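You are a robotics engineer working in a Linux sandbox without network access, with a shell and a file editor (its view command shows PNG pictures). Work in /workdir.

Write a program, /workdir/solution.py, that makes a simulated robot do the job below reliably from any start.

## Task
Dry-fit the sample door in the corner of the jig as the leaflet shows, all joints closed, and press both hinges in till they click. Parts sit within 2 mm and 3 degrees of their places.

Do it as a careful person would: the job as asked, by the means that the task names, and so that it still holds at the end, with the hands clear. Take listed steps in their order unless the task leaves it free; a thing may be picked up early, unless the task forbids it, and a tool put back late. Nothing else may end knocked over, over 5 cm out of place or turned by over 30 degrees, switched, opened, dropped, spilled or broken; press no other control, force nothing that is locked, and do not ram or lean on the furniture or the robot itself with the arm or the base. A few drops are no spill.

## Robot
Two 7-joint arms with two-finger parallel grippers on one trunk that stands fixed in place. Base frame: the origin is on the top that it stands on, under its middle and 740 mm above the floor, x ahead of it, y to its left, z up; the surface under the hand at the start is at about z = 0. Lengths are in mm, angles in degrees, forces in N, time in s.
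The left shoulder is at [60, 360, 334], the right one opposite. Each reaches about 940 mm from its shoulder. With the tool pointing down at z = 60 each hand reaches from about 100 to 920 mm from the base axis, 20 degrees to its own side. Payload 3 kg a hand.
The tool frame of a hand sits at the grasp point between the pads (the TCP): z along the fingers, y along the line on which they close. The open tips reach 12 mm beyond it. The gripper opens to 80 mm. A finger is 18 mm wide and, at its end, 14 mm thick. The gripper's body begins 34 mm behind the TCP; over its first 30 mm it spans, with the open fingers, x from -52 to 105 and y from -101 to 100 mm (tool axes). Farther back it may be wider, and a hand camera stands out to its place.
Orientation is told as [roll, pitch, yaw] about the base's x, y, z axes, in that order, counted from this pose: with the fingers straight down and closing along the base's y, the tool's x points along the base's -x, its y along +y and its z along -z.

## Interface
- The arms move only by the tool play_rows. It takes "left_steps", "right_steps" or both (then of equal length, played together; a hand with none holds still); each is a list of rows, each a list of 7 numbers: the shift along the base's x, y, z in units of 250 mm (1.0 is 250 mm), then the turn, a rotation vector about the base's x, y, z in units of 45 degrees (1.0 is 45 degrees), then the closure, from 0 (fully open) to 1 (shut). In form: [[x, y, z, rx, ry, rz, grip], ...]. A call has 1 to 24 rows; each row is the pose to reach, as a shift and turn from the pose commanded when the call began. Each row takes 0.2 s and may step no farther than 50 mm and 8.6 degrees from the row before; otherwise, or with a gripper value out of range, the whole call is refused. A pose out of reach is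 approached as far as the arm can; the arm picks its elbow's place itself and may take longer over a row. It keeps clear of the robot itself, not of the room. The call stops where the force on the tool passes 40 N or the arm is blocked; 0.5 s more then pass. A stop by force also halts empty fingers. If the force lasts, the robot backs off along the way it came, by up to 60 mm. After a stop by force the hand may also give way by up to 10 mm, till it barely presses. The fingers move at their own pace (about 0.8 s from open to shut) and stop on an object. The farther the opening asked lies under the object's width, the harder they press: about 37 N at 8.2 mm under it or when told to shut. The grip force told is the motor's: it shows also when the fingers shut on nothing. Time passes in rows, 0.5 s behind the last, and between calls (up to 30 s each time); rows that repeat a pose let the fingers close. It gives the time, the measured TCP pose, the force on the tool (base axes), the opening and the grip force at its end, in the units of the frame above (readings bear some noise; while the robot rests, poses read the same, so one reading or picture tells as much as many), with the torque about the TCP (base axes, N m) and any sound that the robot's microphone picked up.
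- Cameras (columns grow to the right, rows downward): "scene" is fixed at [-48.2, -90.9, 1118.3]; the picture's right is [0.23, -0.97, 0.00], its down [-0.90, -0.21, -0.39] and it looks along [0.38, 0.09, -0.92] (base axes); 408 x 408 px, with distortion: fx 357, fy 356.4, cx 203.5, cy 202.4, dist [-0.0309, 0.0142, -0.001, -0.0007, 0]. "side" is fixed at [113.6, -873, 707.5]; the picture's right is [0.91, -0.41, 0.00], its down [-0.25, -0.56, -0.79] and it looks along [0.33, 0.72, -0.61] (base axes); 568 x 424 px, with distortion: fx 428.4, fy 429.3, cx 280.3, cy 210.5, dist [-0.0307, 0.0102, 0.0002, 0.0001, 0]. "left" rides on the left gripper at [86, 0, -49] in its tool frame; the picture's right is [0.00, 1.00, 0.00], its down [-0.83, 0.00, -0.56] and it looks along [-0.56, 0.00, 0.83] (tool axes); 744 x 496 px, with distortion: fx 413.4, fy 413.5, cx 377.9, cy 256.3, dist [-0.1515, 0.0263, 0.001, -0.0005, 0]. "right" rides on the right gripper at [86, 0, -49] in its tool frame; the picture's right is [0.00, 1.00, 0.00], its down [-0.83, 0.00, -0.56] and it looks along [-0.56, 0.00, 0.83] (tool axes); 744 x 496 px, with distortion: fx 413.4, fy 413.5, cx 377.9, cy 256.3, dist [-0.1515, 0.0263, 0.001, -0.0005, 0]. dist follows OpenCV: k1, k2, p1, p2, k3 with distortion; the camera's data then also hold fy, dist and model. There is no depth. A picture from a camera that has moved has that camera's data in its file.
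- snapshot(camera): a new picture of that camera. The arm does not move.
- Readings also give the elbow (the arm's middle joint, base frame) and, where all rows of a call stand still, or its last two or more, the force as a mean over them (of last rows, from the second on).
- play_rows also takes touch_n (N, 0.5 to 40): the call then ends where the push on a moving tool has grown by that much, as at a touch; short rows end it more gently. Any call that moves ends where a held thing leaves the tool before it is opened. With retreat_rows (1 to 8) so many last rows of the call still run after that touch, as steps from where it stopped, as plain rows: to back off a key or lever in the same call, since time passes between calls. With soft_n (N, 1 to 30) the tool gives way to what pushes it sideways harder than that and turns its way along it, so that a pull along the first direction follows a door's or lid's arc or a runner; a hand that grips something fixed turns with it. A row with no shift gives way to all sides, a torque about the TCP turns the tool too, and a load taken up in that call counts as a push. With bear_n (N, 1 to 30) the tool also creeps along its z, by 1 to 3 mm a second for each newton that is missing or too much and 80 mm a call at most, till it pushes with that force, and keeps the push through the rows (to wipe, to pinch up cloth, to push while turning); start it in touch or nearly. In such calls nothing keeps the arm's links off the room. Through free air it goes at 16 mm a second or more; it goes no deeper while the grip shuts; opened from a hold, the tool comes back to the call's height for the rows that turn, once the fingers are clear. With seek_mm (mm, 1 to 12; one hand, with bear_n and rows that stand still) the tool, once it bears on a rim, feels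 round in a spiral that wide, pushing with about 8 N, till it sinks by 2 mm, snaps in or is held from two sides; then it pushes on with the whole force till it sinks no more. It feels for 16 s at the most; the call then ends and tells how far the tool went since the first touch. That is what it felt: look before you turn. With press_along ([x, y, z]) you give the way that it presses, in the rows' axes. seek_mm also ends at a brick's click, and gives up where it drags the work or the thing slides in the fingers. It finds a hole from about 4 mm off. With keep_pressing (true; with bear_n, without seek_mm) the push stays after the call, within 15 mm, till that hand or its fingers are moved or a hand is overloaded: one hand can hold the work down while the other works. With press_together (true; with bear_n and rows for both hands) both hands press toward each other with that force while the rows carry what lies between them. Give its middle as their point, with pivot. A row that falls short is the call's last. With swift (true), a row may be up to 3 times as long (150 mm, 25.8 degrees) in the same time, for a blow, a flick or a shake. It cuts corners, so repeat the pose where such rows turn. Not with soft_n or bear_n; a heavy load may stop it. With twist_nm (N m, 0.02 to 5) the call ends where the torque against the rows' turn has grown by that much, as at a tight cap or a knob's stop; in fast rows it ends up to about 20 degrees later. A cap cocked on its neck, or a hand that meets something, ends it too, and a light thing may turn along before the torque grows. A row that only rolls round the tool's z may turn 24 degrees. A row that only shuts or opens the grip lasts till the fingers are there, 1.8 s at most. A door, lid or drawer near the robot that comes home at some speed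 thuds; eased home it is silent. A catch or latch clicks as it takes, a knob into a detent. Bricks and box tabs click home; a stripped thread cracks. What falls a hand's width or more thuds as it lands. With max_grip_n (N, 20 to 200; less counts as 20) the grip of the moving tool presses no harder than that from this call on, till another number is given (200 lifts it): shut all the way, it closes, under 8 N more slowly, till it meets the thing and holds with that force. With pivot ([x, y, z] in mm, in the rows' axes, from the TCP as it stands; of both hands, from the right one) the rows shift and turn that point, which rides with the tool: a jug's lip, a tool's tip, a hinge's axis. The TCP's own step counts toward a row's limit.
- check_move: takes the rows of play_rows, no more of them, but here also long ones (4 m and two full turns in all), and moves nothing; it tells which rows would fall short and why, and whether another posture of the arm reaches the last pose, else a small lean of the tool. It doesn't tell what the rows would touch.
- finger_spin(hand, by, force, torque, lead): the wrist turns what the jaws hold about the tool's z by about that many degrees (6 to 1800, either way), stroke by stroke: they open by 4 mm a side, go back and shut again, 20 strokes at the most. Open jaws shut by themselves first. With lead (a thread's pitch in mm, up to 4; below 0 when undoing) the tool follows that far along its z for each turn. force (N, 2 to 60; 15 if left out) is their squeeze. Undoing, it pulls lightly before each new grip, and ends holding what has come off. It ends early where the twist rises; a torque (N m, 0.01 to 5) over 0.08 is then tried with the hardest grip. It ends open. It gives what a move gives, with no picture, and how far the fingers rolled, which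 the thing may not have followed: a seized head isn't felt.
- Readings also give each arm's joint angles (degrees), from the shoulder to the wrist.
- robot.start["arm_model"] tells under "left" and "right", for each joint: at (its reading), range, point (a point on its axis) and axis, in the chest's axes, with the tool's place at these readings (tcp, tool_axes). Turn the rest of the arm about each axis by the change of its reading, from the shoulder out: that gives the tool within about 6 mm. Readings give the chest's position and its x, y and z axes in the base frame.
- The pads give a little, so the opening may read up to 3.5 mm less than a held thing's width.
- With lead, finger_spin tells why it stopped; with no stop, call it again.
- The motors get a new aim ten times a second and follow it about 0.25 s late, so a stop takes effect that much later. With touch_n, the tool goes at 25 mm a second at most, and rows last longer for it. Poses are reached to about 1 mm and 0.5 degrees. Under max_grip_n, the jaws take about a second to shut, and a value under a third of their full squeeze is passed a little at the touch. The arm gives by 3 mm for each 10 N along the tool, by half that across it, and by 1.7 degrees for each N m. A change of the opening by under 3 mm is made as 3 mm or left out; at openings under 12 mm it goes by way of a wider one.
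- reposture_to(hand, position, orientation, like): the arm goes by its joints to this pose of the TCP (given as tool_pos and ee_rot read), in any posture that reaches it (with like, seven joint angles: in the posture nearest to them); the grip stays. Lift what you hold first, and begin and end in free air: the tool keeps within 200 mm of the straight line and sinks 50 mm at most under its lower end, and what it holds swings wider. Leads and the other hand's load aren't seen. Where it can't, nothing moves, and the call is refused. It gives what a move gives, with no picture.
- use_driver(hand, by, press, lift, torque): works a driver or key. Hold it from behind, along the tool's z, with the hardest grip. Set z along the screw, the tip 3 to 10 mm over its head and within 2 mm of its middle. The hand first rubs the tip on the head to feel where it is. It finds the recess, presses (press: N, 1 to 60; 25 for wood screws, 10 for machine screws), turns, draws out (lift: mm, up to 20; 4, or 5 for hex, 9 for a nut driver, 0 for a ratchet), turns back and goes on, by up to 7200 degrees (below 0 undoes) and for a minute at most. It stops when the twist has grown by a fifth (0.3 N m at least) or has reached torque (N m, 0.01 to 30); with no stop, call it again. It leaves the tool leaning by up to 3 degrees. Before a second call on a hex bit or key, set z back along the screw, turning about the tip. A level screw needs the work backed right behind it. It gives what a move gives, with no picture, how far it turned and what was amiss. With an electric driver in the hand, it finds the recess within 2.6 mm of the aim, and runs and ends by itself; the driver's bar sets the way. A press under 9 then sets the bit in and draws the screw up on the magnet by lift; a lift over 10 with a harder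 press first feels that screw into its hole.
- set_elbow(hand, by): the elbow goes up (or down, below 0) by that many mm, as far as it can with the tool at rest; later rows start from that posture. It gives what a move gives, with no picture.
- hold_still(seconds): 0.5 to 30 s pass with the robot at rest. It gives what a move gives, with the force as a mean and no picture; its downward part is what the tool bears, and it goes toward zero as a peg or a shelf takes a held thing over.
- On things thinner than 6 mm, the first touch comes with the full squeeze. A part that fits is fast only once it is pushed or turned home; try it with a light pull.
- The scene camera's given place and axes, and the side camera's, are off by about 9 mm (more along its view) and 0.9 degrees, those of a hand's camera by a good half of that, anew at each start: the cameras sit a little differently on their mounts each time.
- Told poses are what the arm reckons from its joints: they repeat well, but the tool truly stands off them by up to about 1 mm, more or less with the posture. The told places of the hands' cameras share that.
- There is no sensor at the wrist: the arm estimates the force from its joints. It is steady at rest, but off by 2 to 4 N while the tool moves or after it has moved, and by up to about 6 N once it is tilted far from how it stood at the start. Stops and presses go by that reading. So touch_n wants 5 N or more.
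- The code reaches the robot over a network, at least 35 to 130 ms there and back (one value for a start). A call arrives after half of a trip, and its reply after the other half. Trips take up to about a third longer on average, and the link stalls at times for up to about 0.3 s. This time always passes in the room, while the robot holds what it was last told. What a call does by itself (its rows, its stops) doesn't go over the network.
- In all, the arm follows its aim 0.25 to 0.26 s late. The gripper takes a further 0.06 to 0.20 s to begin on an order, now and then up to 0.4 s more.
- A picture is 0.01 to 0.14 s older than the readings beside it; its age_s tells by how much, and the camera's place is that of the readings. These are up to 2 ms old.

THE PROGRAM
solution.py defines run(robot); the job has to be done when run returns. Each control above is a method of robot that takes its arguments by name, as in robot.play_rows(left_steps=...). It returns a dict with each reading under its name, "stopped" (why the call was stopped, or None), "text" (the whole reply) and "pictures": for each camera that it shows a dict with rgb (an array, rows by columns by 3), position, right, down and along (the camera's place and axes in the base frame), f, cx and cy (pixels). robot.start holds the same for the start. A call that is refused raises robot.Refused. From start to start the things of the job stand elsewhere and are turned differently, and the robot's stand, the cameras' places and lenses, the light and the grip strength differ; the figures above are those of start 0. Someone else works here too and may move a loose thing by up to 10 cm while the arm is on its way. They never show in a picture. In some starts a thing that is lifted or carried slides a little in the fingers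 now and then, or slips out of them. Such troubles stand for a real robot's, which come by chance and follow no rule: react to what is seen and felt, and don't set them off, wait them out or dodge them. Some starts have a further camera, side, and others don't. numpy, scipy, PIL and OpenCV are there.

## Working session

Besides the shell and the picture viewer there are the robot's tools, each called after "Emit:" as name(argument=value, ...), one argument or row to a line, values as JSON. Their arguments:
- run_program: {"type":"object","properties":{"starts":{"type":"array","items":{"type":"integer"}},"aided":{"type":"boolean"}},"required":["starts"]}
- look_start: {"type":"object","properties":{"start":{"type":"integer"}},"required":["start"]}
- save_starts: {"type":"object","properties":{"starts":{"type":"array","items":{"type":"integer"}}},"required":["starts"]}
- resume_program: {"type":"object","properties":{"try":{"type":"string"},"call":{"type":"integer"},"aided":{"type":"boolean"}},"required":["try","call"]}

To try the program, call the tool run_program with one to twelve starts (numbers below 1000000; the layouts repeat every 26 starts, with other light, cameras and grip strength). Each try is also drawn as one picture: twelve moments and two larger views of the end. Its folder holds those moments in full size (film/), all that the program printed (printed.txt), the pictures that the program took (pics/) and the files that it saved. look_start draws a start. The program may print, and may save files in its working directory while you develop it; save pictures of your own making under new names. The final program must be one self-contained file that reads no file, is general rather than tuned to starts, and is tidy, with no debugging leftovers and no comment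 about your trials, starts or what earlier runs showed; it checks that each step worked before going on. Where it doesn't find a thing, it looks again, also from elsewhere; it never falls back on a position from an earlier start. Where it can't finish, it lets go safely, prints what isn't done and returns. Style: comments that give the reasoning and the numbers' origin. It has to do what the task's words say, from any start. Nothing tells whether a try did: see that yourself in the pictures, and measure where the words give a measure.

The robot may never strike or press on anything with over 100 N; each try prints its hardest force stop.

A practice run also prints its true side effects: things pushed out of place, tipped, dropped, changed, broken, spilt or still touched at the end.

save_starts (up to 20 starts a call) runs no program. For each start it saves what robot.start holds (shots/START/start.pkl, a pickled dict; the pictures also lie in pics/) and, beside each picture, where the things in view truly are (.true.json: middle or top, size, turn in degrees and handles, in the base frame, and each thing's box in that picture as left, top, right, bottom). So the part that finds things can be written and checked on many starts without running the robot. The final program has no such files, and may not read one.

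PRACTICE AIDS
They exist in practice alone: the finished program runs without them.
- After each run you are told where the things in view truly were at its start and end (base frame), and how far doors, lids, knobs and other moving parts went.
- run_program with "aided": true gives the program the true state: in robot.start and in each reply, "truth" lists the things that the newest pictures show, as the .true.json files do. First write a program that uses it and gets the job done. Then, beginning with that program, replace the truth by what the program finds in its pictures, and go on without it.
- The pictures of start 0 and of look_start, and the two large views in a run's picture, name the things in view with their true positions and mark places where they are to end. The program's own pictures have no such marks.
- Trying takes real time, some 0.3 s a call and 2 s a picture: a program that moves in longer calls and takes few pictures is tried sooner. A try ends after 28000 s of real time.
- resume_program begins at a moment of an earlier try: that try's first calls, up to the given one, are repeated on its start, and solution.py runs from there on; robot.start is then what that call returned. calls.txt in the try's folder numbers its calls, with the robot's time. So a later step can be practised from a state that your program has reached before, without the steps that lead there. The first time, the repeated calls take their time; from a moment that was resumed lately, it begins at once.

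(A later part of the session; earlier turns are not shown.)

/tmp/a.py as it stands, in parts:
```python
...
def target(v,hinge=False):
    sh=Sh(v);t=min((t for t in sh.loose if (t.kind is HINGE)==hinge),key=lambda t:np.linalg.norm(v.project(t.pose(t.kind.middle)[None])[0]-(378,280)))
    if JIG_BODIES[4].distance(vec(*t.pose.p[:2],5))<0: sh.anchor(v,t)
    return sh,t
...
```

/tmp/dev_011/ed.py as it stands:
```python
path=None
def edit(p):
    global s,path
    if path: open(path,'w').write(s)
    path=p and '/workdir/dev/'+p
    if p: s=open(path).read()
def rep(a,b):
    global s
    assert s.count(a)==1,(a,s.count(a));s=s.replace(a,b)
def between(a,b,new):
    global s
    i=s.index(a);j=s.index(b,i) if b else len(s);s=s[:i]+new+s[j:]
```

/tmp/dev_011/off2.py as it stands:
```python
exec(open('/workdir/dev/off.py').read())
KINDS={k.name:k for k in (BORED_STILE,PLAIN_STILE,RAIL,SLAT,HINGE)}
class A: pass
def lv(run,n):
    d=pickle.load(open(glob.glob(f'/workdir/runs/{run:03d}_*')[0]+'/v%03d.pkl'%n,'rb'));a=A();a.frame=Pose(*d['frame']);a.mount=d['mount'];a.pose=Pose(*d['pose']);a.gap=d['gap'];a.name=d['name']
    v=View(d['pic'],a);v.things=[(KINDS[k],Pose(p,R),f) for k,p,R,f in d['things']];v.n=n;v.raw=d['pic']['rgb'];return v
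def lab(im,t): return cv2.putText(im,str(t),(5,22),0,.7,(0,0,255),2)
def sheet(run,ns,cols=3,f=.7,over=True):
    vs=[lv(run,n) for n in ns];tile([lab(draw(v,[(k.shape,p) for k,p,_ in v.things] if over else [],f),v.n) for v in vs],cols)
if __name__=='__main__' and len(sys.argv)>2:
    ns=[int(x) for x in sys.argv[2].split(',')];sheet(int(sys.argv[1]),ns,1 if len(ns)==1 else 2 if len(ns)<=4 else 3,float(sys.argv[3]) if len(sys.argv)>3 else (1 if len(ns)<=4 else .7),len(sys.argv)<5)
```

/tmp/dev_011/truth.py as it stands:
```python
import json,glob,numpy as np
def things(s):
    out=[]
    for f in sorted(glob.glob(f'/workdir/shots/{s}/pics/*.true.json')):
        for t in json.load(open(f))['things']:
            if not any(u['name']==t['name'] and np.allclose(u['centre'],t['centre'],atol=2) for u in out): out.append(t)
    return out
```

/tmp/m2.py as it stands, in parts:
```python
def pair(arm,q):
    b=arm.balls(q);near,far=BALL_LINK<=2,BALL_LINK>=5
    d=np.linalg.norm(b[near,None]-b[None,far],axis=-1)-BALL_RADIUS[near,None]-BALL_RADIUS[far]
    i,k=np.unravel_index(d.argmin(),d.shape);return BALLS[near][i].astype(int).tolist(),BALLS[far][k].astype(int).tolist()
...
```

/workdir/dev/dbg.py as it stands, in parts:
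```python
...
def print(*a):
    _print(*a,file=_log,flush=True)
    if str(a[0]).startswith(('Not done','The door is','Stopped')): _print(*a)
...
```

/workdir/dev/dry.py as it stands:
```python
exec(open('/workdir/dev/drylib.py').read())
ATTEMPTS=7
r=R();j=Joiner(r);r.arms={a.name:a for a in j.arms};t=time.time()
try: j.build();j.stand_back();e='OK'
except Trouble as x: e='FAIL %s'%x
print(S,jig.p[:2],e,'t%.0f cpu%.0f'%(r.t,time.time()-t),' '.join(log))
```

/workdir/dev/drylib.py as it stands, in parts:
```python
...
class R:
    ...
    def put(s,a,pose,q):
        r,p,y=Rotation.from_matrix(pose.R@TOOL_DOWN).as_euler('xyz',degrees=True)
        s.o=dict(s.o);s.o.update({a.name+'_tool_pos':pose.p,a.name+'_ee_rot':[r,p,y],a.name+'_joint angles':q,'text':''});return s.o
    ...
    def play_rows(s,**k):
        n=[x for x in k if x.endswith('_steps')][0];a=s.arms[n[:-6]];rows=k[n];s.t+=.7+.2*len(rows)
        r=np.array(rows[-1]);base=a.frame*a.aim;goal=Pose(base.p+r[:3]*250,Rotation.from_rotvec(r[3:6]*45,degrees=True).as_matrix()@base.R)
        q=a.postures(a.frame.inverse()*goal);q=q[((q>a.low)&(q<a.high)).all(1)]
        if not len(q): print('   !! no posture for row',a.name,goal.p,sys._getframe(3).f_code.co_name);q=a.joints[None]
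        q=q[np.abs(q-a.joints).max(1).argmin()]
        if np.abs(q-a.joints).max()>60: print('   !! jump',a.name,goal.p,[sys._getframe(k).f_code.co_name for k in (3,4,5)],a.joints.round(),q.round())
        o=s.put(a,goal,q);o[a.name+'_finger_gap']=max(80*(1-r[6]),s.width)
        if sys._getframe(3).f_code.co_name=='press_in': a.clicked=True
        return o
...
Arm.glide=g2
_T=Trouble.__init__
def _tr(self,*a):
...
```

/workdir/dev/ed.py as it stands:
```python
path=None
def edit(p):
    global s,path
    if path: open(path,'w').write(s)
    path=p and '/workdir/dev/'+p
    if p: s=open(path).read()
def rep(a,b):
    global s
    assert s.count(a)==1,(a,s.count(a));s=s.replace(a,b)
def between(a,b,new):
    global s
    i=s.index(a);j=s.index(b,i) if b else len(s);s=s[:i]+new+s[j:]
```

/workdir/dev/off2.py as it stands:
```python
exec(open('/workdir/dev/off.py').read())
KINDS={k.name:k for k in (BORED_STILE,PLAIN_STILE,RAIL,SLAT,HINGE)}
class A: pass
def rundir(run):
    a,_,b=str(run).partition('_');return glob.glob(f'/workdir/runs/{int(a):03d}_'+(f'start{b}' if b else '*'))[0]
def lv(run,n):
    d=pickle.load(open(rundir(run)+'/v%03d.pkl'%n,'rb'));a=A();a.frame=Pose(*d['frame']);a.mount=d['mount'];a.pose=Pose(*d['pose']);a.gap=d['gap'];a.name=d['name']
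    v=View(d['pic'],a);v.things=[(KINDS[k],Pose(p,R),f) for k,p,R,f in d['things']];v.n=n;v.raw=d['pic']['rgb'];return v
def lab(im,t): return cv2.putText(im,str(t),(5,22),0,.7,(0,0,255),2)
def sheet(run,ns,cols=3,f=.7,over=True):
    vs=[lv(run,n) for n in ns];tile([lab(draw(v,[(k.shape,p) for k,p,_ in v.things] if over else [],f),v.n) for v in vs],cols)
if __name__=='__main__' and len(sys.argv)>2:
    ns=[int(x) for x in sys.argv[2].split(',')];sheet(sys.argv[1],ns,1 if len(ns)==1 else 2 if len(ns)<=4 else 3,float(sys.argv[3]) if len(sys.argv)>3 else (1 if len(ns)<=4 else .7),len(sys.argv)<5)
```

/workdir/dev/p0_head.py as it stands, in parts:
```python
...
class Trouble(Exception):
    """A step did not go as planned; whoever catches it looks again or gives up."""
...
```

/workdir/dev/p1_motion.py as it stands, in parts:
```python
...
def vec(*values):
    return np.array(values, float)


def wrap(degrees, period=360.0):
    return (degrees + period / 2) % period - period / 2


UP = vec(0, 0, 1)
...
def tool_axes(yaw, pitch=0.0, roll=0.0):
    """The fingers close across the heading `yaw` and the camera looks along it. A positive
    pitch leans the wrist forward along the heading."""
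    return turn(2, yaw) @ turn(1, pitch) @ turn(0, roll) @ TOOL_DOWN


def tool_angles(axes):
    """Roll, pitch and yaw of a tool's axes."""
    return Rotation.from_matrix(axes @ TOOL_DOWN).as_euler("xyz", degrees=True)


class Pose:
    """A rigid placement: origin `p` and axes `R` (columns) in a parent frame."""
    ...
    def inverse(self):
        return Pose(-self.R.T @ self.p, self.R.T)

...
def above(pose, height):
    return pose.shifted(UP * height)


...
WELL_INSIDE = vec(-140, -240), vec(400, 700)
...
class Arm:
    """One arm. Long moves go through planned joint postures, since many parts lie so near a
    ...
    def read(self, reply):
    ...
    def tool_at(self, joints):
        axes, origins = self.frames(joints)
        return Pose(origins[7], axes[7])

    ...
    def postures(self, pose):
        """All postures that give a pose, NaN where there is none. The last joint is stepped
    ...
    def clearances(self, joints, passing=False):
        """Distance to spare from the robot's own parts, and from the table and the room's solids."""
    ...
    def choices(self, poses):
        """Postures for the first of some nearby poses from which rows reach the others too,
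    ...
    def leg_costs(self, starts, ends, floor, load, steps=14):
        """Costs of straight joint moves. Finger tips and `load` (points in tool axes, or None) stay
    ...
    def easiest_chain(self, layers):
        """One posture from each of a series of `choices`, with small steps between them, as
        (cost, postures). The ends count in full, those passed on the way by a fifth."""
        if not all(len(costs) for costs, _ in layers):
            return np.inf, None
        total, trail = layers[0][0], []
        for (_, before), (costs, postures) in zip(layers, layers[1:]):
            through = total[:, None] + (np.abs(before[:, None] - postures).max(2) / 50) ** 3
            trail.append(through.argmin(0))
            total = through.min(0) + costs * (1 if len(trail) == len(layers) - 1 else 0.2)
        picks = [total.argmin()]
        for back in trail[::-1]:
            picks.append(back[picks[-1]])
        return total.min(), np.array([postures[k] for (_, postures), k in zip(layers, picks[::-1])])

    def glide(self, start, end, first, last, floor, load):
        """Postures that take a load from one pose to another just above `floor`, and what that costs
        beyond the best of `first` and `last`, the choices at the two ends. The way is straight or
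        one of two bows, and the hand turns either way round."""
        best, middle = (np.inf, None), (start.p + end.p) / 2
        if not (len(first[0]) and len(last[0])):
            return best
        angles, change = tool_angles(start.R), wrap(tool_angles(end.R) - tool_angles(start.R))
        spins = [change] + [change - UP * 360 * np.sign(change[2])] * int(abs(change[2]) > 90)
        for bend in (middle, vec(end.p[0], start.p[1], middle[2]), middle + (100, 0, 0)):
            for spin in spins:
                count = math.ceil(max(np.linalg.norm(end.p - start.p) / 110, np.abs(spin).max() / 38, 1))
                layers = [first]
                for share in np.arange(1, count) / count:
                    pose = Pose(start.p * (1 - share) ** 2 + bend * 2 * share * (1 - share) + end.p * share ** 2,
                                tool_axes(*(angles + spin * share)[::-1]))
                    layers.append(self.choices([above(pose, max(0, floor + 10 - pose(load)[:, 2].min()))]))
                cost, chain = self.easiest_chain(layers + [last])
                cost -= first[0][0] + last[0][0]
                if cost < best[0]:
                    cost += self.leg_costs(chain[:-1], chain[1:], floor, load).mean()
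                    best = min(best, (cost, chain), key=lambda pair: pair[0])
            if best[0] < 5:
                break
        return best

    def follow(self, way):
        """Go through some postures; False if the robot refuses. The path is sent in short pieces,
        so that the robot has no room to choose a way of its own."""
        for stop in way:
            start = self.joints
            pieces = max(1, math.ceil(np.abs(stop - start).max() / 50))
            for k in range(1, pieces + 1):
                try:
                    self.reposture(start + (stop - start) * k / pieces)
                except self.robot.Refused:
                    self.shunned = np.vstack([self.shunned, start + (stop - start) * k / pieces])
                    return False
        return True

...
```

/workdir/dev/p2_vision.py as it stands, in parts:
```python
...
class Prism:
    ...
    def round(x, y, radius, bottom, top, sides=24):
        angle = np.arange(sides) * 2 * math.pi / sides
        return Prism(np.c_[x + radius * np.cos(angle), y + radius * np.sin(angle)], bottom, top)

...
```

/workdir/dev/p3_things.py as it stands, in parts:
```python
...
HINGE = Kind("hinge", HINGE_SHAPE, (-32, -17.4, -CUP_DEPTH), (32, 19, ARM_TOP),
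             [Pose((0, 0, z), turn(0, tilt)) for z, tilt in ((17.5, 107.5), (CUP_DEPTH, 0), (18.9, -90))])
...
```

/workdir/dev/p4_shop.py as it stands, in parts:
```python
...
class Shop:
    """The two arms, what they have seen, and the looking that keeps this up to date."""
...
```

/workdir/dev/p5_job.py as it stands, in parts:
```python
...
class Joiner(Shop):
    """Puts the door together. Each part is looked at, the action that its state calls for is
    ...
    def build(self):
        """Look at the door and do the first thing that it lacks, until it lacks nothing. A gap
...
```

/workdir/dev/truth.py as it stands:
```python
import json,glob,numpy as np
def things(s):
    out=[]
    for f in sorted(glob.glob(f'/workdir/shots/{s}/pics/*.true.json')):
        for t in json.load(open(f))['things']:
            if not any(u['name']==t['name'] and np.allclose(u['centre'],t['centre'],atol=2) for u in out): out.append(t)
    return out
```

```bash
cd /workdir; time (seq 0 25 | OMP_NUM_THREADS=1 xargs -P2 -I{} sh -c 'timeout 250 python3 dev/dry.py {} > /tmp/d{} 2>&1'); for S in $(seq 0 25); do cut -c1-330 /tmp/d$S; done
```

```text
0 [500. 110.] OK t736 cpu28 lay:r2 g1 sli:r3 lay:l2 g1 sli:l1 lay:r1 g1 pus:r0 lay:r6 g2 pus:r0 lay:l3 g2 pus:l0 lay:l9 g3 pus:l0 lay:l9 g14 sli:l1 lay:l5 g4 sli:l1 sta:r4 g2 sta:r5 g4 pre:l1 g1 sta:r10 g3 sta:r6 g4 pre:r2 g2
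1 [500. 110.] OK t734 cpu30 lay:r3 g1 sli:r4 lay:l1 g2 sli:l1 lay:r6 g1 pus:r0 lay:l1 g2 pus:l1 lay:l2 g1 pus:l0 lay:l10 g1 pus:l0 lay:l6 g14 sli:l1 lay:l6 g15 sli:l1 sta:r1 g2 sta:r5 g4 pre:l1 g1 sta:r3 g2 sta:r6 g4 pre:r2 g2
2 [500. 160.] OK t738 cpu29 lay:r1 g1 sli:r1 lay:l1 g1 sli:l3 lay:r1 g1 pus:r0 lay:l1 g2 pus:l0 lay:l1 g2 pus:l0 lay:l5 g2 pus:l0 lay:l11 g3 sli:l1 lay:r1 g2 sli:r1 sta:r4 g2 sta:r4 g5 pre:l1 g1 sta:r12 g2 sta:r7 g3 pre:r3 g5
   !! jump right [ 565.8 -115.   400. ] ['get_ready', 'build', '<module>'] [ 21.   5.   5. 119.  -1.  56.  26.] [-56.   2.  83. 108.  -2.  72.  27.]
3 [500. 310.] OK t776 cpu41 calibrate:NONE lay:l15 g1 sli:l3 lay:l7 g1 sli:r1 lay:r5 g1 pus:r1 lay:l1 g1 pus:r0 lay:r6 g5 pus:r1 lay:l7 g2 pus:r0 lay:l6 g49 sli:l1 lay:l8 ginf sli:r1 sta:r1 g1 sta:l4 ginf pre:l3 g1 sta:r5 ginf sta:l4 ginf pre:l1 g2
   !! jump left [328.1 107.6 102.6] ['go', 'let_go', 'lg2'] [ 42.  14.   1. 160.  -2.   6. -45.] [-30.   1.  73. 162.  -2.  18. -45.]
4 [500. 260.] OK t763 cpu33 cal:l12 lay:r2 g1 sli:l1 lay:l6 g4 sli:r1 lay:r1 g1 pus:r1 lay:l1 g1 pus:l1 lay:l1 g1 pus:r0 lay:l9 g2 pus:r0 lay:l11 g12 sli:l1 lay:l6 ginf sli:r1 sta:r6 g1 sta:l4 g5 pre:l1 g1 sta:r2 g1 sta:l4 g5 pre:l1 g2
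5 [500. 160.] OK t754 cpu32 lay:r2 g1 sli:r3 lay:l1 g1 sli:l3 lay:r1 g1 pus:r0 lay:r6 g1 pus:r0 lay:l2 g2 pus:l0 lay:l5 g1 pus:l1 lay:l6 g12 sli:l1 lay:r1 g2 sli:r1 sta:r1 g1 sta:r7 g3 pre:l1 g1 sta:r10 ginf sta:r7 g3 pre:r3 g5
   !! jump left [328.1 107.6 102.6] ['go', 'let_go', 'lg2'] [ 42.  14.   1. 160.  -2.   6. -45.] [-30.   1.  73. 162.  -2.  18. -45.]
   !! jump left [291.45  92.6  104.21] ['go', 'let_go', 'lg2'] [ 52.  13.  -2. 156. -21.  21. -21.] [-23.   1.  73. 158. -17.  32. -25.]
6 [500. 260.] OK t774 cpu33 cal:l12 lay:l5 g2 sli:l1 lay:l6 ginf sli:r1 lay:r1 g1 pus:r1 lay:l1 g1 pus:l1 lay:l1 g1 pus:r1 lay:l4 ginf pus:r0 lay:l6 g49 sli:l1 lay:l11 ginf sli:r1 sta:r1 g1 sta:l4 g5 pre:l1 g1 sta:r3 g2 sta:l4 g5 pre:l1 g2
   !! jump left [328.1 107.6 102.6] ['go', 'let_go', 'lg2'] [ 42.  14.   1. 160.  -2.   6. -45.] [-30.   1.  73. 162.  -2.  18. -45.]
7 [500. 260.] OK t748 cpu29 cal:l12 lay:l7 g2 sli:l1 lay:l6 g4 sli:r1 lay:l2 g1 pus:l0 lay:l1 g1 pus:l1 lay:l3 g1 pus:r0 lay:l7 g2 pus:r0 lay:l6 g44 sli:l1 lay:l6 ginf sli:r1 sta:r1 g1 sta:l4 g5 pre:l1 g1 sta:r3 g1 sta:l4 g5 pre:l1 g2
   !! jump right [ 578.6 -147.9  400. ] ['get_ready', 'build', '<module>'] [ 17.   6.   5. 121.  -1.  52.  23.] [-67.  -4.  88. 109.   4.  72.  19.]
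   !! jump left [328.1 107.6 102.6] ['go', 'let_go', 'lg2'] [ 42.  14.   1. 160.  -2.   6. -45.] [-30.   1.  73. 162.  -2.  18. -45.]
8 [500. 260.] OK t762 cpu35 cal:l12 lay:l6 g2 sli:l1 lay:l6 g6 sli:r1 lay:r1 g1 pus:r1 lay:l1 g1 pus:l1 lay:l1 g1 pus:r0 lay:l32 g3 pus:r0 lay:l6 ginf sli:l1 lay:l6 ginf sli:r1 sta:r3 g1 sta:l6 g4 pre:l3 g2 sta:r20 ginf sta:l4 g5 pre:l1 g2
9 [450. 260.] OK t784 cpu36 cal:l14 lay:r3 g2 sli:l1 lay:l8 g2 sli:r1 lay:l1 g1 pus:r1 lay:l1 g1 pus:r1 lay:l5 ginf pus:r0 lay:l8 g3 pus:r1 lay:l7 ginf sli:l1 lay:l14 ginf sli:r2 sta:r1 g2 sta:r4 ginf pre:l3 g2 sta:r4 g2 sta:l4 ginf pre:l3 g2
10 [500. 210.] OK t740 cpu35 lay:l1 ginf sli:l1 lay:l6 g3 sli:r1 lay:l1 g2 pus:l0 lay:l1 g1 pus:l0 lay:l2 g1 pus:l1 lay:l7 g3 pus:r0 lay:l11 ginf sli:l1 lay:l7 ginf sli:r1 sta:r5 g1 sta:l5 g4 pre:l5 g2 sta:r10 g2 sta:r7 g4 pre:l1 g1
   !! jump left [328.1 107.6 102.6] ['go', 'let_go', 'lg2'] [ 42.  14.   1. 160.  -2.   6. -45.] [-30.   1.  73. 162.  -2.  18. -45.]
   !! jump left [291.45  92.6  104.21] ['go', 'let_go', 'lg2'] [ 52.  13.  -2. 156. -21.  21. -21.] [-23.   1.  73. 158. -17.  32. -25.]
11 [500. 260.] OK t771 cpu32 cal:l12 lay:r3 g2 sli:l1 lay:l9 ginf sli:r1 lay:r1 g1 pus:r1 lay:l1 g1 pus:l1 lay:l1 g1 pus:r0 lay:l4 g3 pus:r0 lay:l6 g50 sli:l1 lay:l14 ginf sli:r1 sta:r6 g1 sta:l4 g5 pre:l1 g1 sta:r2 g1 sta:l4 g5 pre:l1 g2
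12 [500. 160.] OK t743 cpu28 lay:l4 g1 sli:l1 lay:l1 g2 sli:l3 lay:r5 g1 pus:r0 lay:l1 g2 pus:l0 lay:l1 g1 pus:l0 lay:l6 g3 pus:l0 lay:l6 g12 sli:l1 lay:r1 g2 sli:r1 sta:r1 g1 sta:r7 g3 pre:l1 g1 sta:r11 g5 sta:r7 g3 pre:r3 g5
   !! jump left [291.45  72.6  102.6 ] ['go', 'let_go', 'lg2'] [ 49.  14.   1. 160.  -3.   6. -37.] [-17.   1.  68. 162.  -3.  18. -37.]
13 [500. 210.] OK t762 cpu28 lay:l7 g1 sli:l2 lay:l5 g2 sli:r1 lay:r3 g1 pus:r1 lay:l1 g1 pus:l0 lay:l1 g1 pus:l1 lay:l1 g1 pus:r1 lay:l6 g44 sli:l1 lay:l5 g67 sli:r1 sta:r1 g2 sta:l6 g4 pre:l2 g4 sta:r6 g3 sta:r7 g4 pre:l1 g1
   !! jump right [ 582.4 -165.   400. ] ['get_ready', 'build', '<module>'] [ 15.   8.   5. 123.  -1.  50.  21.] [-52.  -2.  72. 109.   2.  71.  19.]
   !! jump left [328.1 107.6 102.6] ['go', 'let_go', 'lg2'] [ 42.  14.   1. 160.  -2.   6. -45.] [-30.   1.  73. 162.  -2.  18. -45.]
14 [500. 260.] FAIL the second rail could not be fitted t536 cpu22 cal:l12 lay:l7 g2 sli:l1 lay:l6 ginf sli:r1 lay:r6 g1 pus:r1 lay:l1 g1 pus:l1 lay:l1 g1 pus:r0 lay:l5 g2 pus:r0 lay:NONE lay:NONE lay:NONE lay:NONE lay:NONE lay:NONE lay:NONE <the second rail could not be fitted> lay:NONE lay:NONE lay:NONE lay:NONE lay:NONE lay:N
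15 [450. 210.] OK t749 cpu31 cal:l13 lay:r2 g2 sli:r2 lay:l8 g2 sli:r1 lay:r6 g1 pus:r0 lay:l1 g1 pus:l1 lay:l2 ginf pus:r1 lay:l7 g3 pus:r2 lay:l11 g18 sli:l1 lay:l9 ginf sli:r10 sta:r4 g1 sta:l2 ginf pre:l3 g2 sta:r2 g3 sta:l2 ginf pre:l1 g2
   !! jump left [328.1 107.6 102.6] ['go', 'let_go', 'lg2'] [ 42.  14.   1. 160.  -2.   6. -45.] [-30.   1.  73. 162.  -2.  18. -45.]
16 [500. 260.] OK t763 cpu29 cal:l12 lay:l5 g1 sli:l1 lay:l6 g3 sli:r1 lay:r2 g1 pus:r1 lay:l1 g1 pus:l1 lay:l1 g1 pus:r0 lay:l5 g2 pus:r0 lay:l6 g46 sli:l1 lay:l6 ginf sli:r1 sta:r1 g1 sta:l6 g4 pre:l3 g2 sta:r7 g3 sta:l4 g5 pre:l1 g2
   !! jump left [328.1 107.6 102.6] ['go', 'let_go', 'lg2'] [ 42.  14.   1. 160.  -2.   6. -45.] [-30.   1.  73. 162.  -2.  18. -45.]
   !! jump left [291.45  92.6  104.21] ['go', 'let_go', 'lg2'] [ 52.  13.  -2. 156. -21.  21. -21.] [-23.   1.  73. 158. -17.  32. -25.]
17 [500. 260.] OK t753 cpu32 cal:l12 lay:r2 g1 sli:l2 lay:l6 g1 sli:r1 lay:r4 g1 pus:r1 lay:l1 g1 pus:l1 lay:l1 g1 pus:r0 lay:l4 g2 pus:r0 lay:l6 g49 sli:l1 lay:l6 ginf sli:r1 sta:r1 g2 sta:l4 g5 pre:l1 g1 sta:r13 ginf sta:l4 g5 pre:l1 g2
18 [450. 160.] FAIL the plain stile could not be fitted t625 cpu26 lay:r1 g2 sli:r1 lay:l5 g2 sli:r1 lay:r1 g1 pus:r0 lay:l1 g2 pus:l0 lay:l2 ginf pus:l0 lay:l17 g2 pus:l3 lay:l6 g15 sli:l0 lay:l19 ginf slide:NONE slide:NONE slide:NONE slide:NONE slide:NONE slide:NONE <the plain stile could not be fitted> slide:NONE slide:NONE s
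19 [500. 160.] OK t748 cpu30 lay:r1 g1 sli:r1 lay:l1 g2 sli:l3 lay:r1 g1 pus:r0 lay:l1 g2 pus:l0 lay:l3 g2 pus:l0 lay:r14 g32 pus:r0 lay:l12 ginf sli:l1 lay:l3 g4 sli:l1 sta:r5 g2 sta:r4 g5 pre:l1 g1 sta:r8 g2 sta:r7 g3 pre:r3 g5
20 [450. 260.] OK t783 cpu29 cal:l14 lay:r2 g1 sli:l1 lay:l8 g4 sli:r1 lay:l2 g1 pus:r0 lay:l1 g1 pus:r0 lay:l5 g3 pus:r0 lay:l7 g2 pus:r1 lay:l6 ginf sli:l1 lay:l14 ginf sli:r2 sta:r1 g1 sta:r4 ginf pre:l3 g2 sta:l16 g3 sta:l1 g6 pre:l1 g2
   !! jump left [328.1 107.6 102.6] ['go', 'let_go', 'lg2'] [ 42.  14.   1. 160.  -2.   6. -45.] [-30.   1.  73. 162.  -2.  18. -45.]
21 [500. 260.] OK t700 cpu29 cal:l12 lay:r2 g1 sli:l1 lay:l6 ginf sli:r1 lay:r5 g2 pus:r1 lay:l1 g1 pus:l1 lay:l1 g1 pus:r0 lay:l9 g2 pus:r0 lay:l7 g7 sli:l1 lay:l14 ginf sli:r1 sta:r1 ginf sta:l4 g5 pre:l1 g1 pre:r0 g1
   !! jump left [328.1 107.6 102.6] ['go', 'let_go', 'lg2'] [ 42.  14.   1. 160.  -2.   6. -45.] [-30.   1.  73. 162.  -2.  18. -45.]
22 [500. 260.] OK t779 cpu30 cal:l12 lay:r7 g1 sli:l3 lay:l6 g1 sli:r1 lay:r5 g1 pus:r1 lay:l1 g1 pus:l1 lay:l1 g1 pus:r0 lay:l6 g2 pus:r0 lay:l6 g51 sli:l1 lay:l6 ginf sli:r1 sta:r1 g1 sta:l6 g4 pre:l3 g2 sta:r4 g3 sta:l4 g5 pre:l1 g2
23 [500. 660.] OK t774 cpu28 calibrate:NONE cal:l11 calibrate:NONE calibrate:NONE calibrate:NONE calibrate:NONE calibrate:NONE <the right camera could not be calibrated> calibrate:NONE calibrate:NONE calibrate:NONE calibrate:NONE calibrate:NONE <the right camera could not be calibrated> calibrate:NONE calibrate:NONE calibrate:NO
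24 [500. 160.] OK t753 cpu28 lay:r2 g1 sli:r2 lay:l1 g1 sli:l3 lay:r1 g1 pus:r0 lay:r6 g2 pus:r0 lay:l1 g2 pus:l0 lay:l5 g1 pus:l1 lay:l11 g4 sli:l1 lay:r1 g2 sli:r1 sta:r3 g2 sta:r5 g4 pre:l1 g1 sta:r7 ginf sta:r6 g3 pre:r3 g5
   !! jump right [ 615.2 -274.1  400. ] ['get_ready', 'build', '<module>'] [  6.   6.   3. 120.  -0.  54.   9.] [-77.   3.  87. 108.  -3.  72.  11.]
   !! jump left [328.1 107.6 102.6] ['go', 'let_go', 'lg2'] [ 42.  14.   1. 160.  -2.   6. -45.] [-30.   1.  73. 162.  -2.  18. -45.]
25 [500. 260.] OK t760 cpu30 cal:l12 lay:l6 g1 sli:l1 lay:l6 ginf sli:r1 lay:r2 g1 pus:r1 lay:l1 g1 pus:l1 lay:l1 g1 pus:r0 lay:l9 g2 pus:r0 lay:l6 ginf sli:l1 lay:l6 ginf sli:r1 sta:r1 g1 sta:l6 g4 pre:l3 g2 sta:r15 g2 sta:l4 g5 pre:l1 g2
real	6m56.422s
user	12m50.886s
sys	0m26.942s
```

```bash
cd /workdir; cat > /tmp/dg.py <<'EOF'
exec(open('/workdir/dev/drylib.py').read())
ATTEMPTS=2
ec=Arm.easiest_chain;lc=Arm.leg_costs;last={}
def ec2(self,layers):
    r=ec(self,layers)
    if sys._getframe(3).f_code.co_name=='carry': last.setdefault('l',[]).append(('layers',[(len(c),round(float(c[0]),1) if len(c) else None) for c,_ in layers],round(float(r[0]),1),None if r[1] is None else r[1].round().astype(int).tolist()))
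    return r
def lc2(self,s,e,floor,load,steps=14):
    r=lc(self,s,e,floor,load,steps)
    if sys._getframe(3).f_code.co_name=='carry' and sys._getframe(1).f_code.co_name=='glide': last['l'].append(('legs',r.round(1)))
    return r
Arm.easiest_chain=ec2;Arm.leg_costs=lc2
ca=Joiner.carry
def ca2(self,arm,thing,grip,put):
    last.clear();p=arm.aim;ca(self,arm,thing,grip,put)
    g=[x for x in log if x[0]=='g'][-1]
    if float(g[1:])>10:
        print('==',thing.kind.name,arm.name,g,'from',arm.frame(p.p).round(),tool_angles((arm.frame*p).R).round(),'to',arm.frame(put.p).round(),tool_angles((arm.frame*put).R).round())
        for x in last.get('l',[])[:4]: print('   ',*x)
Joiner.carry=ca2
r=R();j=Joiner(r);r.arms={a.name:a for a in j.arms}
try: j.build()
except Trouble as x: print(x)
EOF
(OMP_NUM_THREADS=1 python3 /tmp/dg.py 9 > /tmp/o1 2>&1 &); OMP_NUM_THREADS=1 python3 /tmp/dg.py 8 | cut -c1-420; sleep 8; cut -c1-420 /tmp/o1
```

```text
   !! jump right [ 578.6 -147.9  400. ] ['get_ready', 'build', '<module>'] [ 17.   6.   5. 121.  -1.  52.  23.] [-67.  -4.  88. 109.   4.  72.  19.]
the slat 2 could not be fitted
the slat 2 could not be fitted
```

```bash
cd /workdir; sed -i 's/ATTEMPTS=2/ATTEMPTS=7/' /tmp/dg.py; (OMP_NUM_THREADS=1 python3 /tmp/dg.py 9 > /tmp/o1 2>&1 &); OMP_NUM_THREADS=1 python3 /tmp/dg.py 8 | cut -c1-420; sleep 8; cut -c1-420 /tmp/o1
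```

```text
   !! jump right [ 578.6 -147.9  400. ] ['get_ready', 'build', '<module>'] [ 17.   6.   5. 121.  -1.  52.  23.] [-67.  -4.  88. 109.   4.  72.  19.]
   !! jump left [328.1 107.6 102.6] ['go', 'let_go', 'lg2'] [ 42.  14.   1. 160.  -2.   6. -45.] [-30.   1.  73. 162.  -2.  18. -45.]
== rail left ginf from [227. 545.  24.] [  0. -10.   5.] to [348. -42.  36.] [ -0. -10.  -0.]
    layers [(1, 0.0), (0, None), (0, None), (37, 3.5), (45, 3.4), (71, 0.8), (26, 0.9)] inf None
    layers [(1, 0.0), (45, 1.9), (38, 2.0), (28, 4.2), (28, 3.2), (99, 2.2), (26, 0.9)] 135.9 [[-99, 7, 37, 157, -160, -12, 103], [-59, 6, 2, 158, -143, -13, 91], [-14, 4, -33, 162, -129, -12, 87], [41, 4, -68, 163, -129, -10, 107], [153, -8, -118, 161, 115, -15, -81], [134, 32, -75, 160, 75, 22, -9], [94, 21, -35, 142, 11, 16, 51]]
    legs [3.1 1.8 3.6 inf inf inf]
    layers [(1, 0.0), (0, None), (0, None), (0, None), (50, 3.1), (74, 0.9), (26, 0.9)] inf None
== plain stile left ginf from [392. 438.  25.] [ 0. 12. -1.] to [242. 111.  37.] [ 0. 12. 90.]
    layers [(1, 0.0), (42, 4.3), (0, None), (35, 4.7), (25, 2.8)] inf None
    layers [(1, 0.0), (47, 2.3), (25, 6.7), (16, 7.9), (36, 3.5), (46, 2.3), (47, 2.9), (52, 2.9), (25, 2.8)] 19.6 [[-9, -1, -4, 159, -5, 34, -9], [4, -6, -9, 165, -17, 31, -25], [38, -12, -40, 169, -40, 30, -33], [87, 33, -81, 150, -136, -30, 47], [101, 23, -83, 154, -145, -21, 31], [115, 16, -91, 157, -145, -16, 3], [120, 8, -90, 157, -150, -12, -21], [83, 4, -51, 156, -145, -13, -57], [49, 8, -12, 151, -141, -18, 
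    legs [1.1 1.3 inf 1.1 1.2 1.3 1.3 1.3]
    layers [(1, 0.0), (26, 7.7), (8, 10.8), (40, 5.2), (25, 2.8)] 31.1 [[-9, -1, -4, 159, -5, 34, -9], [-67, -21, 64, 169, 37, 39, -17], [-69, 22, 70, 153, 156, -31, -113], [-63, 22, 89, 159, 152, -22, -61], [-14, 17, 71, 150, 148, -17, -5]]
== hinge right ginf from [ 685. -222.   15.] [   0.    0. -119.] to [400. 166.  40.] [ 0.  0. -0.]
    layers [(1, 0.0), (0, None), (0, None), (20, 1.4), (23, 1.4), (18, 8.3)] inf None
    layers [(1, 0.0), (0, None), (0, None), (0, None), (27, 4.0), (24, 0.9), (24, 1.1), (18, 8.3)] inf None
    layers [(1, 0.0), (24, 3.7), (26, 1.5), (28, 1.4), (27, 1.3), (18, 8.3)] 155.7 [[-37, 54, 57, 103, -55, 56, -197], [-54, 61, 73, 122, -72, 62, -205], [97, 42, -68, 135, 61, 45, 55], [95, 25, -55, 140, 40, 32, 55], [89, 25, -39, 132, 29, 32, 51], [74, 33, -18, 110, 16, 39, 47]]
    legs [inf inf 3.6 1.1 1.1]
== slat left ginf from [ 222. -204.   23.] [-0. 12. 83.] to [278.  73.  30.] [  0.  12. -90.]
    layers [(1, 0.0), (17, 1.4), (27, 1.2), (28, 1.1), (30, 0.9), (31, 0.9)] 116.7 [[32, 35, 37, 124, -41, 21, -177], [-10, 85, 80, 126, -88, 68, -197], [109, 24, -41, 134, 48, 39, 43], [95, 17, -31, 141, 29, 37, 19], [73, 10, -14, 148, 6, 34, -1], [70, 5, -16, 156, -12, 29, -25]]
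    legs [inf inf 2.5 1.1 1.1]
    layers [(1, 0.0), (19, 0.2), (18, 0.4), (22, 0.6), (26, 0.7), (31, 0.9)] 2.5 [[32, 35, 37, 124, -41, 21, -177], [56, 22, 12, 136, -29, 12, -145], [75, 17, -8, 143, -27, 13, -109], [84, 13, -19, 148, -24, 20, -77], [81, 9, -20, 152, -19, 26, -49], [70, 5, -16, 156, -12, 29, -25]]
    legs [inf 1.2 1.2 1.2 1.1]
== rail left ginf from [208. 535.  23.] [  0.   0. 180.] to [284. -42.  35.] [ 0.  0. -0.]
    layers [(1, 0.0), (0, None), (0, None), (39, 5.4), (30, 5.2), (37, 1.3), (22, 0.8)] inf None
    layers [(1, 0.0), (0, None), (0, None), (36, 6.8), (16, 5.4), (47, 1.3), (22, 0.8)] inf None
    layers [(1, 0.0), (41, 3.2), (41, 4.2), (36, 14.7), (44, 3.3), (44, 6.7), (22, 0.8)] 19.4 [[-82, 8, 38, 156, 164, -18, -29], [-93, 11, 59, 157, 151, -20, -37], [-86, 10, 66, 159, 151, -19, -53], [-69, 8, 69, 161, 154, -18, -65], [-45, 17, 79, 161, 132, -23, -41], [-15, -8, 69, 170, 30, 15, 55], [36, 14, 22, 145, -14, 23, 71]]
    legs [2.4 1.3 3.5 3.3 inf 1.8]
== plain stile left ginf from [300. 435.  23.] [0. 0. 2.] to [192.  96.  35.] [ 0.  0. 90.]
    layers [(1, 0.0), (36, 15.6), (16, 21.8), (39, 5.0), (18, 8.8)] 20.4 [[-61, 10, 51, 152, 158, -22, -169], [-72, 10, 84, 160, 152, -21, -117], [-51, 10, 88, 161, 151, -21, -69], [-10, 11, 67, 155, 152, -23, -29], [30, 15, 39, 144, 158, -26, -1]]
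    legs [ inf 13.   4.3  1.3]
    layers [(1, 0.0), (0, None), (0, None), (0, None), (18, 8.8)] inf None
    layers [(1, 0.0), (0, None), (0, None), (39, 12.1), (18, 8.8)] inf None
== hinge right ginf from [322. 113.  43.] [-0. 47. 90.] to [340. -39.  99.] [  0. -60.  90.]
    layers [(1, 0.0), (24, 0.3), (78, 0.9), (43, 3.4)] 10.7 [[61, 45, 8, 89, -21, 92, -13], [23, 20, 35, 129, -25, 46, -13], [-23, 21, 66, 155, -18, 0, -33], [-51, 62, 64, 165, -23, -20, -73]]
    legs [1.3 inf inf]
    layers [(1, 0.0), (23, 0.2), (63, 0.8), (43, 3.4)] 10.6 [[61, 45, 8, 89, -21, 92, -13], [31, 24, 30, 123, -23, 49, -13], [-11, 21, 58, 150, -15, 1, -33], [-51, 62, 64, 165, -23, -20, -73]]
    legs [1.3 inf inf]
== hinge left ginf from [322. 102.  43.] [  0.  47. -90.] to [308. -37.  99.] [  0. -60. 115.]
    layers [(1, 0.0), (28, 0.4), (44, 0.8), (42, 0.8), (26, 0.8), (20, 0.9)] 4.2 [[31, 22, 25, 134, -34, 74, -9], [1, 10, 52, 149, -46, 46, -29], [-38, 16, 83, 153, -43, 31, -69], [-35, 44, 80, 141, -40, 53, -105], [-11, 50, 67, 118, -28, 82, -137], [21, 54, 49, 91, -27, 115, -161]]
    legs [1.2 inf 1.3 1.2 1.2]
    layers [(1, 0.0), (32, 0.2), (41, 0.2), (41, 0.6), (7, 5.9), (13, 1.2), (20, 0.9)] 112.4 [[31, 22, 25, 134, -34, 74, -9], [16, 15, 32, 139, -13, 59, 3], [-11, 7, 58, 150, -1, 37, 27], [-34, -28, 97, 152, 47, 30, 35], [-21, 50, 84, 139, -75, 80, -201], [10, 41, 60, 118, -48, 93, -181], [32, 47, 34, 92, -19, 111, -169]]
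    legs [1.1 1.2 2.4 4.1 inf 1.2]
```

```bash
cd /workdir; cat > /tmp/e7.py <<'EOF'
exec(open('/workdir/dev/ed.py').read())
edit('p1_motion.py')
between('    def glide(self','    def follow(self','''    def glide(self, start, end, first, last, floor, load):
        """Postures that take a load from one pose to another just above `floor`, and what that costs
        beyond the best of `first` and `last`, the choices at the two ends. The way is straight or
        bows away from the trunk, and the hand turns either way round."""
        best = np.inf, None
        if not (len(first[0]) and len(last[0])):
            return best
        angles, change = tool_angles(start.R), wrap(tool_angles(end.R) - tool_angles(start.R))
        spins = [change] + [change - UP * 360 * np.sign(change[2])] * int(abs(change[2]) > 90)
        for bow, spin in itertools.product((0, 130, 260), spins):
            count = math.ceil(max(np.hypot(np.linalg.norm(end.p - start.p), bow) / 90, np.abs(spin).max() / 25))
            layers = [first]
            for share in np.arange(1, count) / count:
                pose = Pose(start.p + (end.p - start.p) * share - (2 * bow * share * (1 - share), 0, 0),
                            tool_axes(*(angles + spin * share)[::-1]))
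                layers.append(self.choices([above(pose, max(0, floor + 10 - pose(load)[:, 2].min()))]))
                if not len(layers[-1][0]):
                    break
            cost, chain = self.easiest_chain(layers + [last])
            cost -= first[0][0] + last[0][0]
            if cost < best[0]:
                # Between two postures the load sags a little.
                cost += self.leg_costs(chain[:-1], chain[1:], floor - 8, load).mean()
                best = min(best, (cost, chain), key=lambda pair: pair[0])
            if best[0] < 5:
                break
        return best

''')
edit('drylib.py')
rep('''_T=Trouble.__init__''','''ca=Joiner.carry
def ca2(self,arm,thing,grip,put):
    qs=[];rp=Arm.reposture
    def rp2(s,q): qs.append(s.joints+(q-s.joints)*np.linspace(0,1,8)[:,None]);rp(s,q)
    Arm.reposture=rp2
    try: ca(self,arm,thing,grip,put)
    finally: Arm.reposture=rp
    ps=[arm.frame.inverse()*arm.tool_at(q)*grip.inverse() for q in np.vstack(qs)]
    h=max(p.p[2] for p in ps);tilt=max(math.degrees(math.acos(min(1,p.R[2,2]))) for p in ps) if thing.kind is not HINGE else 0
    out=max(np.abs(p.p[:2]-np.clip(p.p[:2],*WELL_INSIDE)).sum() for p in ps)
    if h>150 or tilt>20 or out>50: log[-1]+='(h%.0f t%.0f o%.0f)'%(h,tilt,out)
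Joiner.carry=ca2
_T=Trouble.__init__''')
edit(None)
EOF
python3 /tmp/e7.py; sed -i "s/if np.abs(q-a.joints).max()>60: print/if np.abs(q-a.joints).max()>60 and abs(q[1])>5: print/" dev/drylib.py;  (OMP_NUM_THREADS=1 python3 /tmp/dg.py 9 > /tmp/o1 2>&1 &); OMP_NUM_THREADS=1 python3 /tmp/dg.py 8 2>&1| cut -c1-420; sleep 8; cut -c1-420 /tmp/o1
```

```text
Traceback (most recent call last):
  File "/tmp/dg.py", line 22, in <module>
    try: j.build()
         ~~~~~~~^^
  File "<string>", line 1807, in build
  File "<string>", line 1788, in fit_next
  File "<string>", line 1595, in fit_board
  File "<string>", line 1523, in lay
  File "/tmp/dg.py", line 15, in ca2
    last.clear();p=arm.aim;ca(self,arm,thing,grip,put)
                           ~~^^^^^^^^^^^^^^^^^^^^^^^^^
  File "<string>", line 78, in ca2
  File "<string>", line 78, in ca2
  File "<string>", line 78, in ca2
  [Previous line repeated 991 more times]
RecursionError: maximum recursion depth exceeded
Traceback (most recent call last):
  File "/tmp/dg.py", line 22, in <module>
    try: j.build()
         ~~~~~~~^^
  File "<string>", line 1807, in build
  File "<string>", line 1788, in fit_next
  File "<string>", line 1595, in fit_board
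  File "<string>", line 1523, in lay
  File "/tmp/dg.py", line 15, in ca2
    last.clear();p=arm.aim;ca(self,arm,thing,grip,put)
                           ~~^^^^^^^^^^^^^^^^^^^^^^^^^
  File "<string>", line 78, in ca2
  File "<string>", line 78, in ca2
  File "<string>", line 78, in ca2
  [Previous line repeated 991 more times]
RecursionError: maximum recursion depth exceeded
```

```bash
cd /workdir; cat > /tmp/e7.py <<'EOF'
exec(open('/workdir/dev/ed.py').read())
edit('p1_motion.py')
rep('''bows away from the trunk, and the hand turns either way round."""''','''bows toward the table's middle, and the hand turns either way round."""''')
rep('''        for bow, spin in itertools.product((0, 130, 260), spins):''','''        inward = np.sign(sum(WELL_INSIDE)[0] - start.p[0] - end.p[0])
        for bow, spin in itertools.product(vec(0, 130, 260) * inward, spins):''')
rep("* share - (2 * bow","* share + (2 * bow")
edit('drylib.py')
s=s.replace('ca=Joiner.carry','_ca=Joiner.carry').replace('try: ca(self','try: _ca(self')
edit(None)
EOF
python3 /tmp/e7.py;  (OMP_NUM_THREADS=1 python3 /tmp/dg.py 9 > /tmp/o1 2>&1 &); sed -i "s/float(g\[1:\])>10/float(g[1:].split('(')[0])>10/; s/print('==',/print('==',g,/" /tmp/dg.py; OMP_NUM_THREADS=1 python3 /tmp/dg.py 8 2>&1| cut -c1-420; sleep 8; cut -c1-420 /tmp/o1
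```

```text
== ginf(h251 t29 o22) rail left ginf(h251 t29 o22) from [470. 522.  25.] [-0. 12.  0.] to [364. 220.  37.] [-0. 12. -0.]
    layers [(1, 0.0), (50, 0.0), (53, 0.1), (47, 0.3), (34, 2.3)] 3.7 [[-12, 14, -8, 141, -4, 37, -17], [-31, 8, 18, 149, -9, 35, -5], [-44, 4, 41, 156, -6, 33, 3], [-83, 31, 82, 157, -47, 43, 43], [-71, 32, 82, 157, -47, 41, 55]]
    legs [1.3 1.1 inf 1. ]
    layers [(1, 0.0), (53, 0.1), (49, 4.4), (32, 5.0), (34, 2.3)] 5.6 [[-12, 14, -8, 141, -4, 37, -17], [-14, 2, 0, 158, -5, 32, -9], [-26, -6, 26, 167, 5, 30, -5], [-31, -8, 48, 168, 18, 30, -1], [-67, 16, 83, 160, -24, 32, 39]]
    legs [1.3 1.2 1.1 inf]
== g11 slat right g11 from [ 251. -366.   23.] [  0.  12. -63.] to [291.  10.  30.] [  0.  12. -90.]
    layers [(1, 0.0), (29, 10.9), (45, 3.6), (47, 3.4), (65, 2.1), (38, 1.9)] 11.4 [[-86, 29, 85, 162, 138, -28, -77], [-67, 22, 83, 159, 151, -21, -69], [-45, 22, 79, 155, 149, -19, -45], [-20, 22, 66, 147, 150, -19, -29], [4, 24, 52, 137, 151, -22, -17], [25, 28, 36, 123, 157, -25, -13]]
    legs [4.7 1.9 1.2 1.2 1.1]
    layers [(1, 0.0), (22, 5.7), (37, 5.7), (65, 5.6), (53, 1.0), (38, 1.9)] 11.6 [[-86, 29, 85, 162, 138, -28, -77], [-56, 23, 69, 151, 155, -24, -77], [-36, 26, 63, 144, 153, -25, -57], [-17, 27, 56, 137, 153, -25, -41], [2, 28, 48, 130, 152, -25, -25], [25, 28, 36, 123, 157, -25, -13]]
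    legs [2.2 1.1 1.1 1.1 1.1]
== ginf(h203 t0 o55) hinge right ginf(h203 t0 o55) from [ 685. -222.   15.] [   0.    0. -119.] to [400. 166.  40.] [ 0.  0. -0.]
    layers [(1, 0.0), (0, None), (18, 8.3)] inf None
    layers [(1, 0.0), (0, None), (18, 8.3)] inf None
    layers [(1, 0.0), (0, None), (18, 8.3)] inf None
    layers [(1, 0.0), (17, 3.9), (0, None), (18, 8.3)] inf None
== g16(h147 t27 o35) rail left g16(h147 t27 o35) from [208. 535.  23.] [  0.   0. 180.] to [284. -42.  35.] [ 0.  0. -0.]
    layers [(1, 0.0), (0, None), (22, 0.8)] inf None
    layers [(1, 0.0), (0, None), (22, 0.8)] inf None
    layers [(1, 0.0), (40, 8.8), (44, 5.1), (52, 3.4), (38, 4.4), (37, 6.6), (45, 2.0), (31, 0.8), (22, 0.8)] 16.1 [[-82, 8, 38, 156, 164, -18, -29], [-83, 8, 62, 160, 156, -18, -21], [-64, 10, 66, 159, 152, -19, -17], [-38, 12, 57, 155, 150, -21, -21], [-17, 16, 50, 149, 149, -24, -29], [-10, 24, 56, 143, 136, -30, -29], [-44, -24, 102, 158, 56, 28, 51], [16, 9, 34, 154, -15, 19, 87], [36, 14, 22, 145, -14, 23, 71]]
    legs [1.7 1.8 1.2 1.1 1.  2.2 2.1 1.1]
```

```bash
cd /workdir; cat > /tmp/e7.py <<'EOF'
exec(open('/workdir/dev/ed.py').read())
edit('p1_motion.py')
rep("bow) / 90,","bow) / 75,")
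rep("floor + 10 - pose(load)","floor + 14 - pose(load)")
rep("floor - 8, load","floor - 4, load")
rep(".max(2) / 50) ** 3",".max(2) / 40) ** 3")
edit(None)
EOF
python3 /tmp/e7.py; cat > /tmp/dr.py <<'EOF'
exec(open('/workdir/dev/drylib.py').read())
ATTEMPTS=5
_ch=Shop.choose
def ch3(self,options,arms=None,further=None):
    try: return _ch(self,options,arms,further)
    except OutOfReach:
        if len(options[0])>2:
            print('NONE',self.target.kind.name,self.arms[0].frame(self.target.pose.p).round(),round(self.target.pose.yaw))
            for arm in self.arms:
                rows=[]
                for o in options:
                    for g,poses in enumerate(o[1]):
                        st=np.stack([arm.postures(p) for p in poses]);ok=((st>arm.low+2)&(st<arm.high-2)).all((0,2))&(np.abs(st-st[0]).max((0,2))<70)
                        if ok.any():
                            own=np.min([arm.clearances(q)[0] for q in st[:,ok]],0);room=np.min([arm.clearances(q)[1] for q in st[:,ok]],0);k=np.minimum(own,room).argmax()
                            rows.append((g,round(own[k]),round(room[k]),o[3].p[0].round(),tool_angles(o[3].R).round().tolist()))
                for g in (0,1): print('  ',arm.name,g,sorted([r[1:] for r in rows if r[0]==g],key=lambda r:-min(r[:2]))[:5])
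            raise SystemExit
        raise
Shop.choose=ch3
r=R();j=Joiner(r);r.arms={a.name:a for a in j.arms}
try: j.build();print('OK')
except Trouble as x: print(x)
EOF
(OMP_NUM_THREADS=1 python3 /tmp/dr.py 14 > /tmp/o1 2>&1 &); OMP_NUM_THREADS=1 python3 /tmp/dr.py 18 2>&1| sed 's/np.float64//g' | cut -c1-420; sleep 3; sed 's/np.float64//g' /tmp/o1 | cut -c1-420
```

```text
NONE plain stile [192.  -4.  31.] -90
   left 0 [(-5, 68, (-20.0), [0.0, 12.0, 180.0]), (-8, 68, (20.0), [0.0, 12.0, 0.0]), (-9, 66, (-20.0), [0.0, 0.0, 0.0]), (-9, 66, (-20.0), [0.0, 0.0, 180.0]), (-10, 68, (0.0), [0.0, 12.0, 180.0])]
   left 1 [(22, 68, (20.0), [0.0, 12.0, 0.0]), (19, 68, (-20.0), [0.0, 12.0, 180.0]), (19, 66, (20.0), [0.0, 0.0, 0.0]), (19, 66, (20.0), [0.0, 0.0, 180.0]), (18, 68, (0.0), [0.0, 12.0, 0.0])]
   right 0 [(-5, 68, (-20.0), [0.0, 12.0, 180.0]), (-8, 68, (20.0), [0.0, 12.0, 0.0]), (-9, 66, (-20.0), [0.0, 0.0, 0.0]), (-9, 51, (-20.0), [0.0, 0.0, 180.0]), (-10, 68, (0.0), [0.0, 12.0, 180.0])]
   right 1 [(22, 68, (20.0), [0.0, 12.0, 0.0]), (19, 68, (-20.0), [0.0, 12.0, 180.0]), (19, 66, (20.0), [0.0, 0.0, 0.0]), (19, 66, (20.0), [0.0, 0.0, 180.0]), (18, 68, (0.0), [0.0, 12.0, 0.0])]
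NONE rail [172. 493.  19.] -45
   left 0 [(-10, 43, (45.0), [0.0, 24.0, 0.0]), (-18, 53, (45.0), [0.0, 12.0, 0.0]), (-19, 43, (30.0), [0.0, 24.0, 0.0]), (-19, 37, (45.0), [0.0, -10.0, 180.0]), (-26, 53, (30.0), [0.0, 12.0, 0.0])]
   left 1 [(66, 65, (0.0), [0.0, 12.0, 0.0]), (136, 65, (0.0), [0.0, 12.0, 180.0]), (87, 65, (-15.0), [0.0, 12.0, 0.0]), (88, 65, (-15.0), [0.0, 12.0, 180.0]), (106, 65, (15.0), [0.0, 12.0, 0.0])]
   right 0 [(-61, 43, (-45.0), [0.0, 24.0, 180.0])]
   right 1 [(69, 65, (0.0), [0.0, 12.0, 0.0]), (103, 65, (0.0), [0.0, 12.0, 180.0]), (90, 65, (-15.0), [0.0, 12.0, 0.0]), (162, 65, (-15.0), [0.0, 12.0, 180.0]), (66, 65, (15.0), [0.0, 12.0, 0.0])]
```

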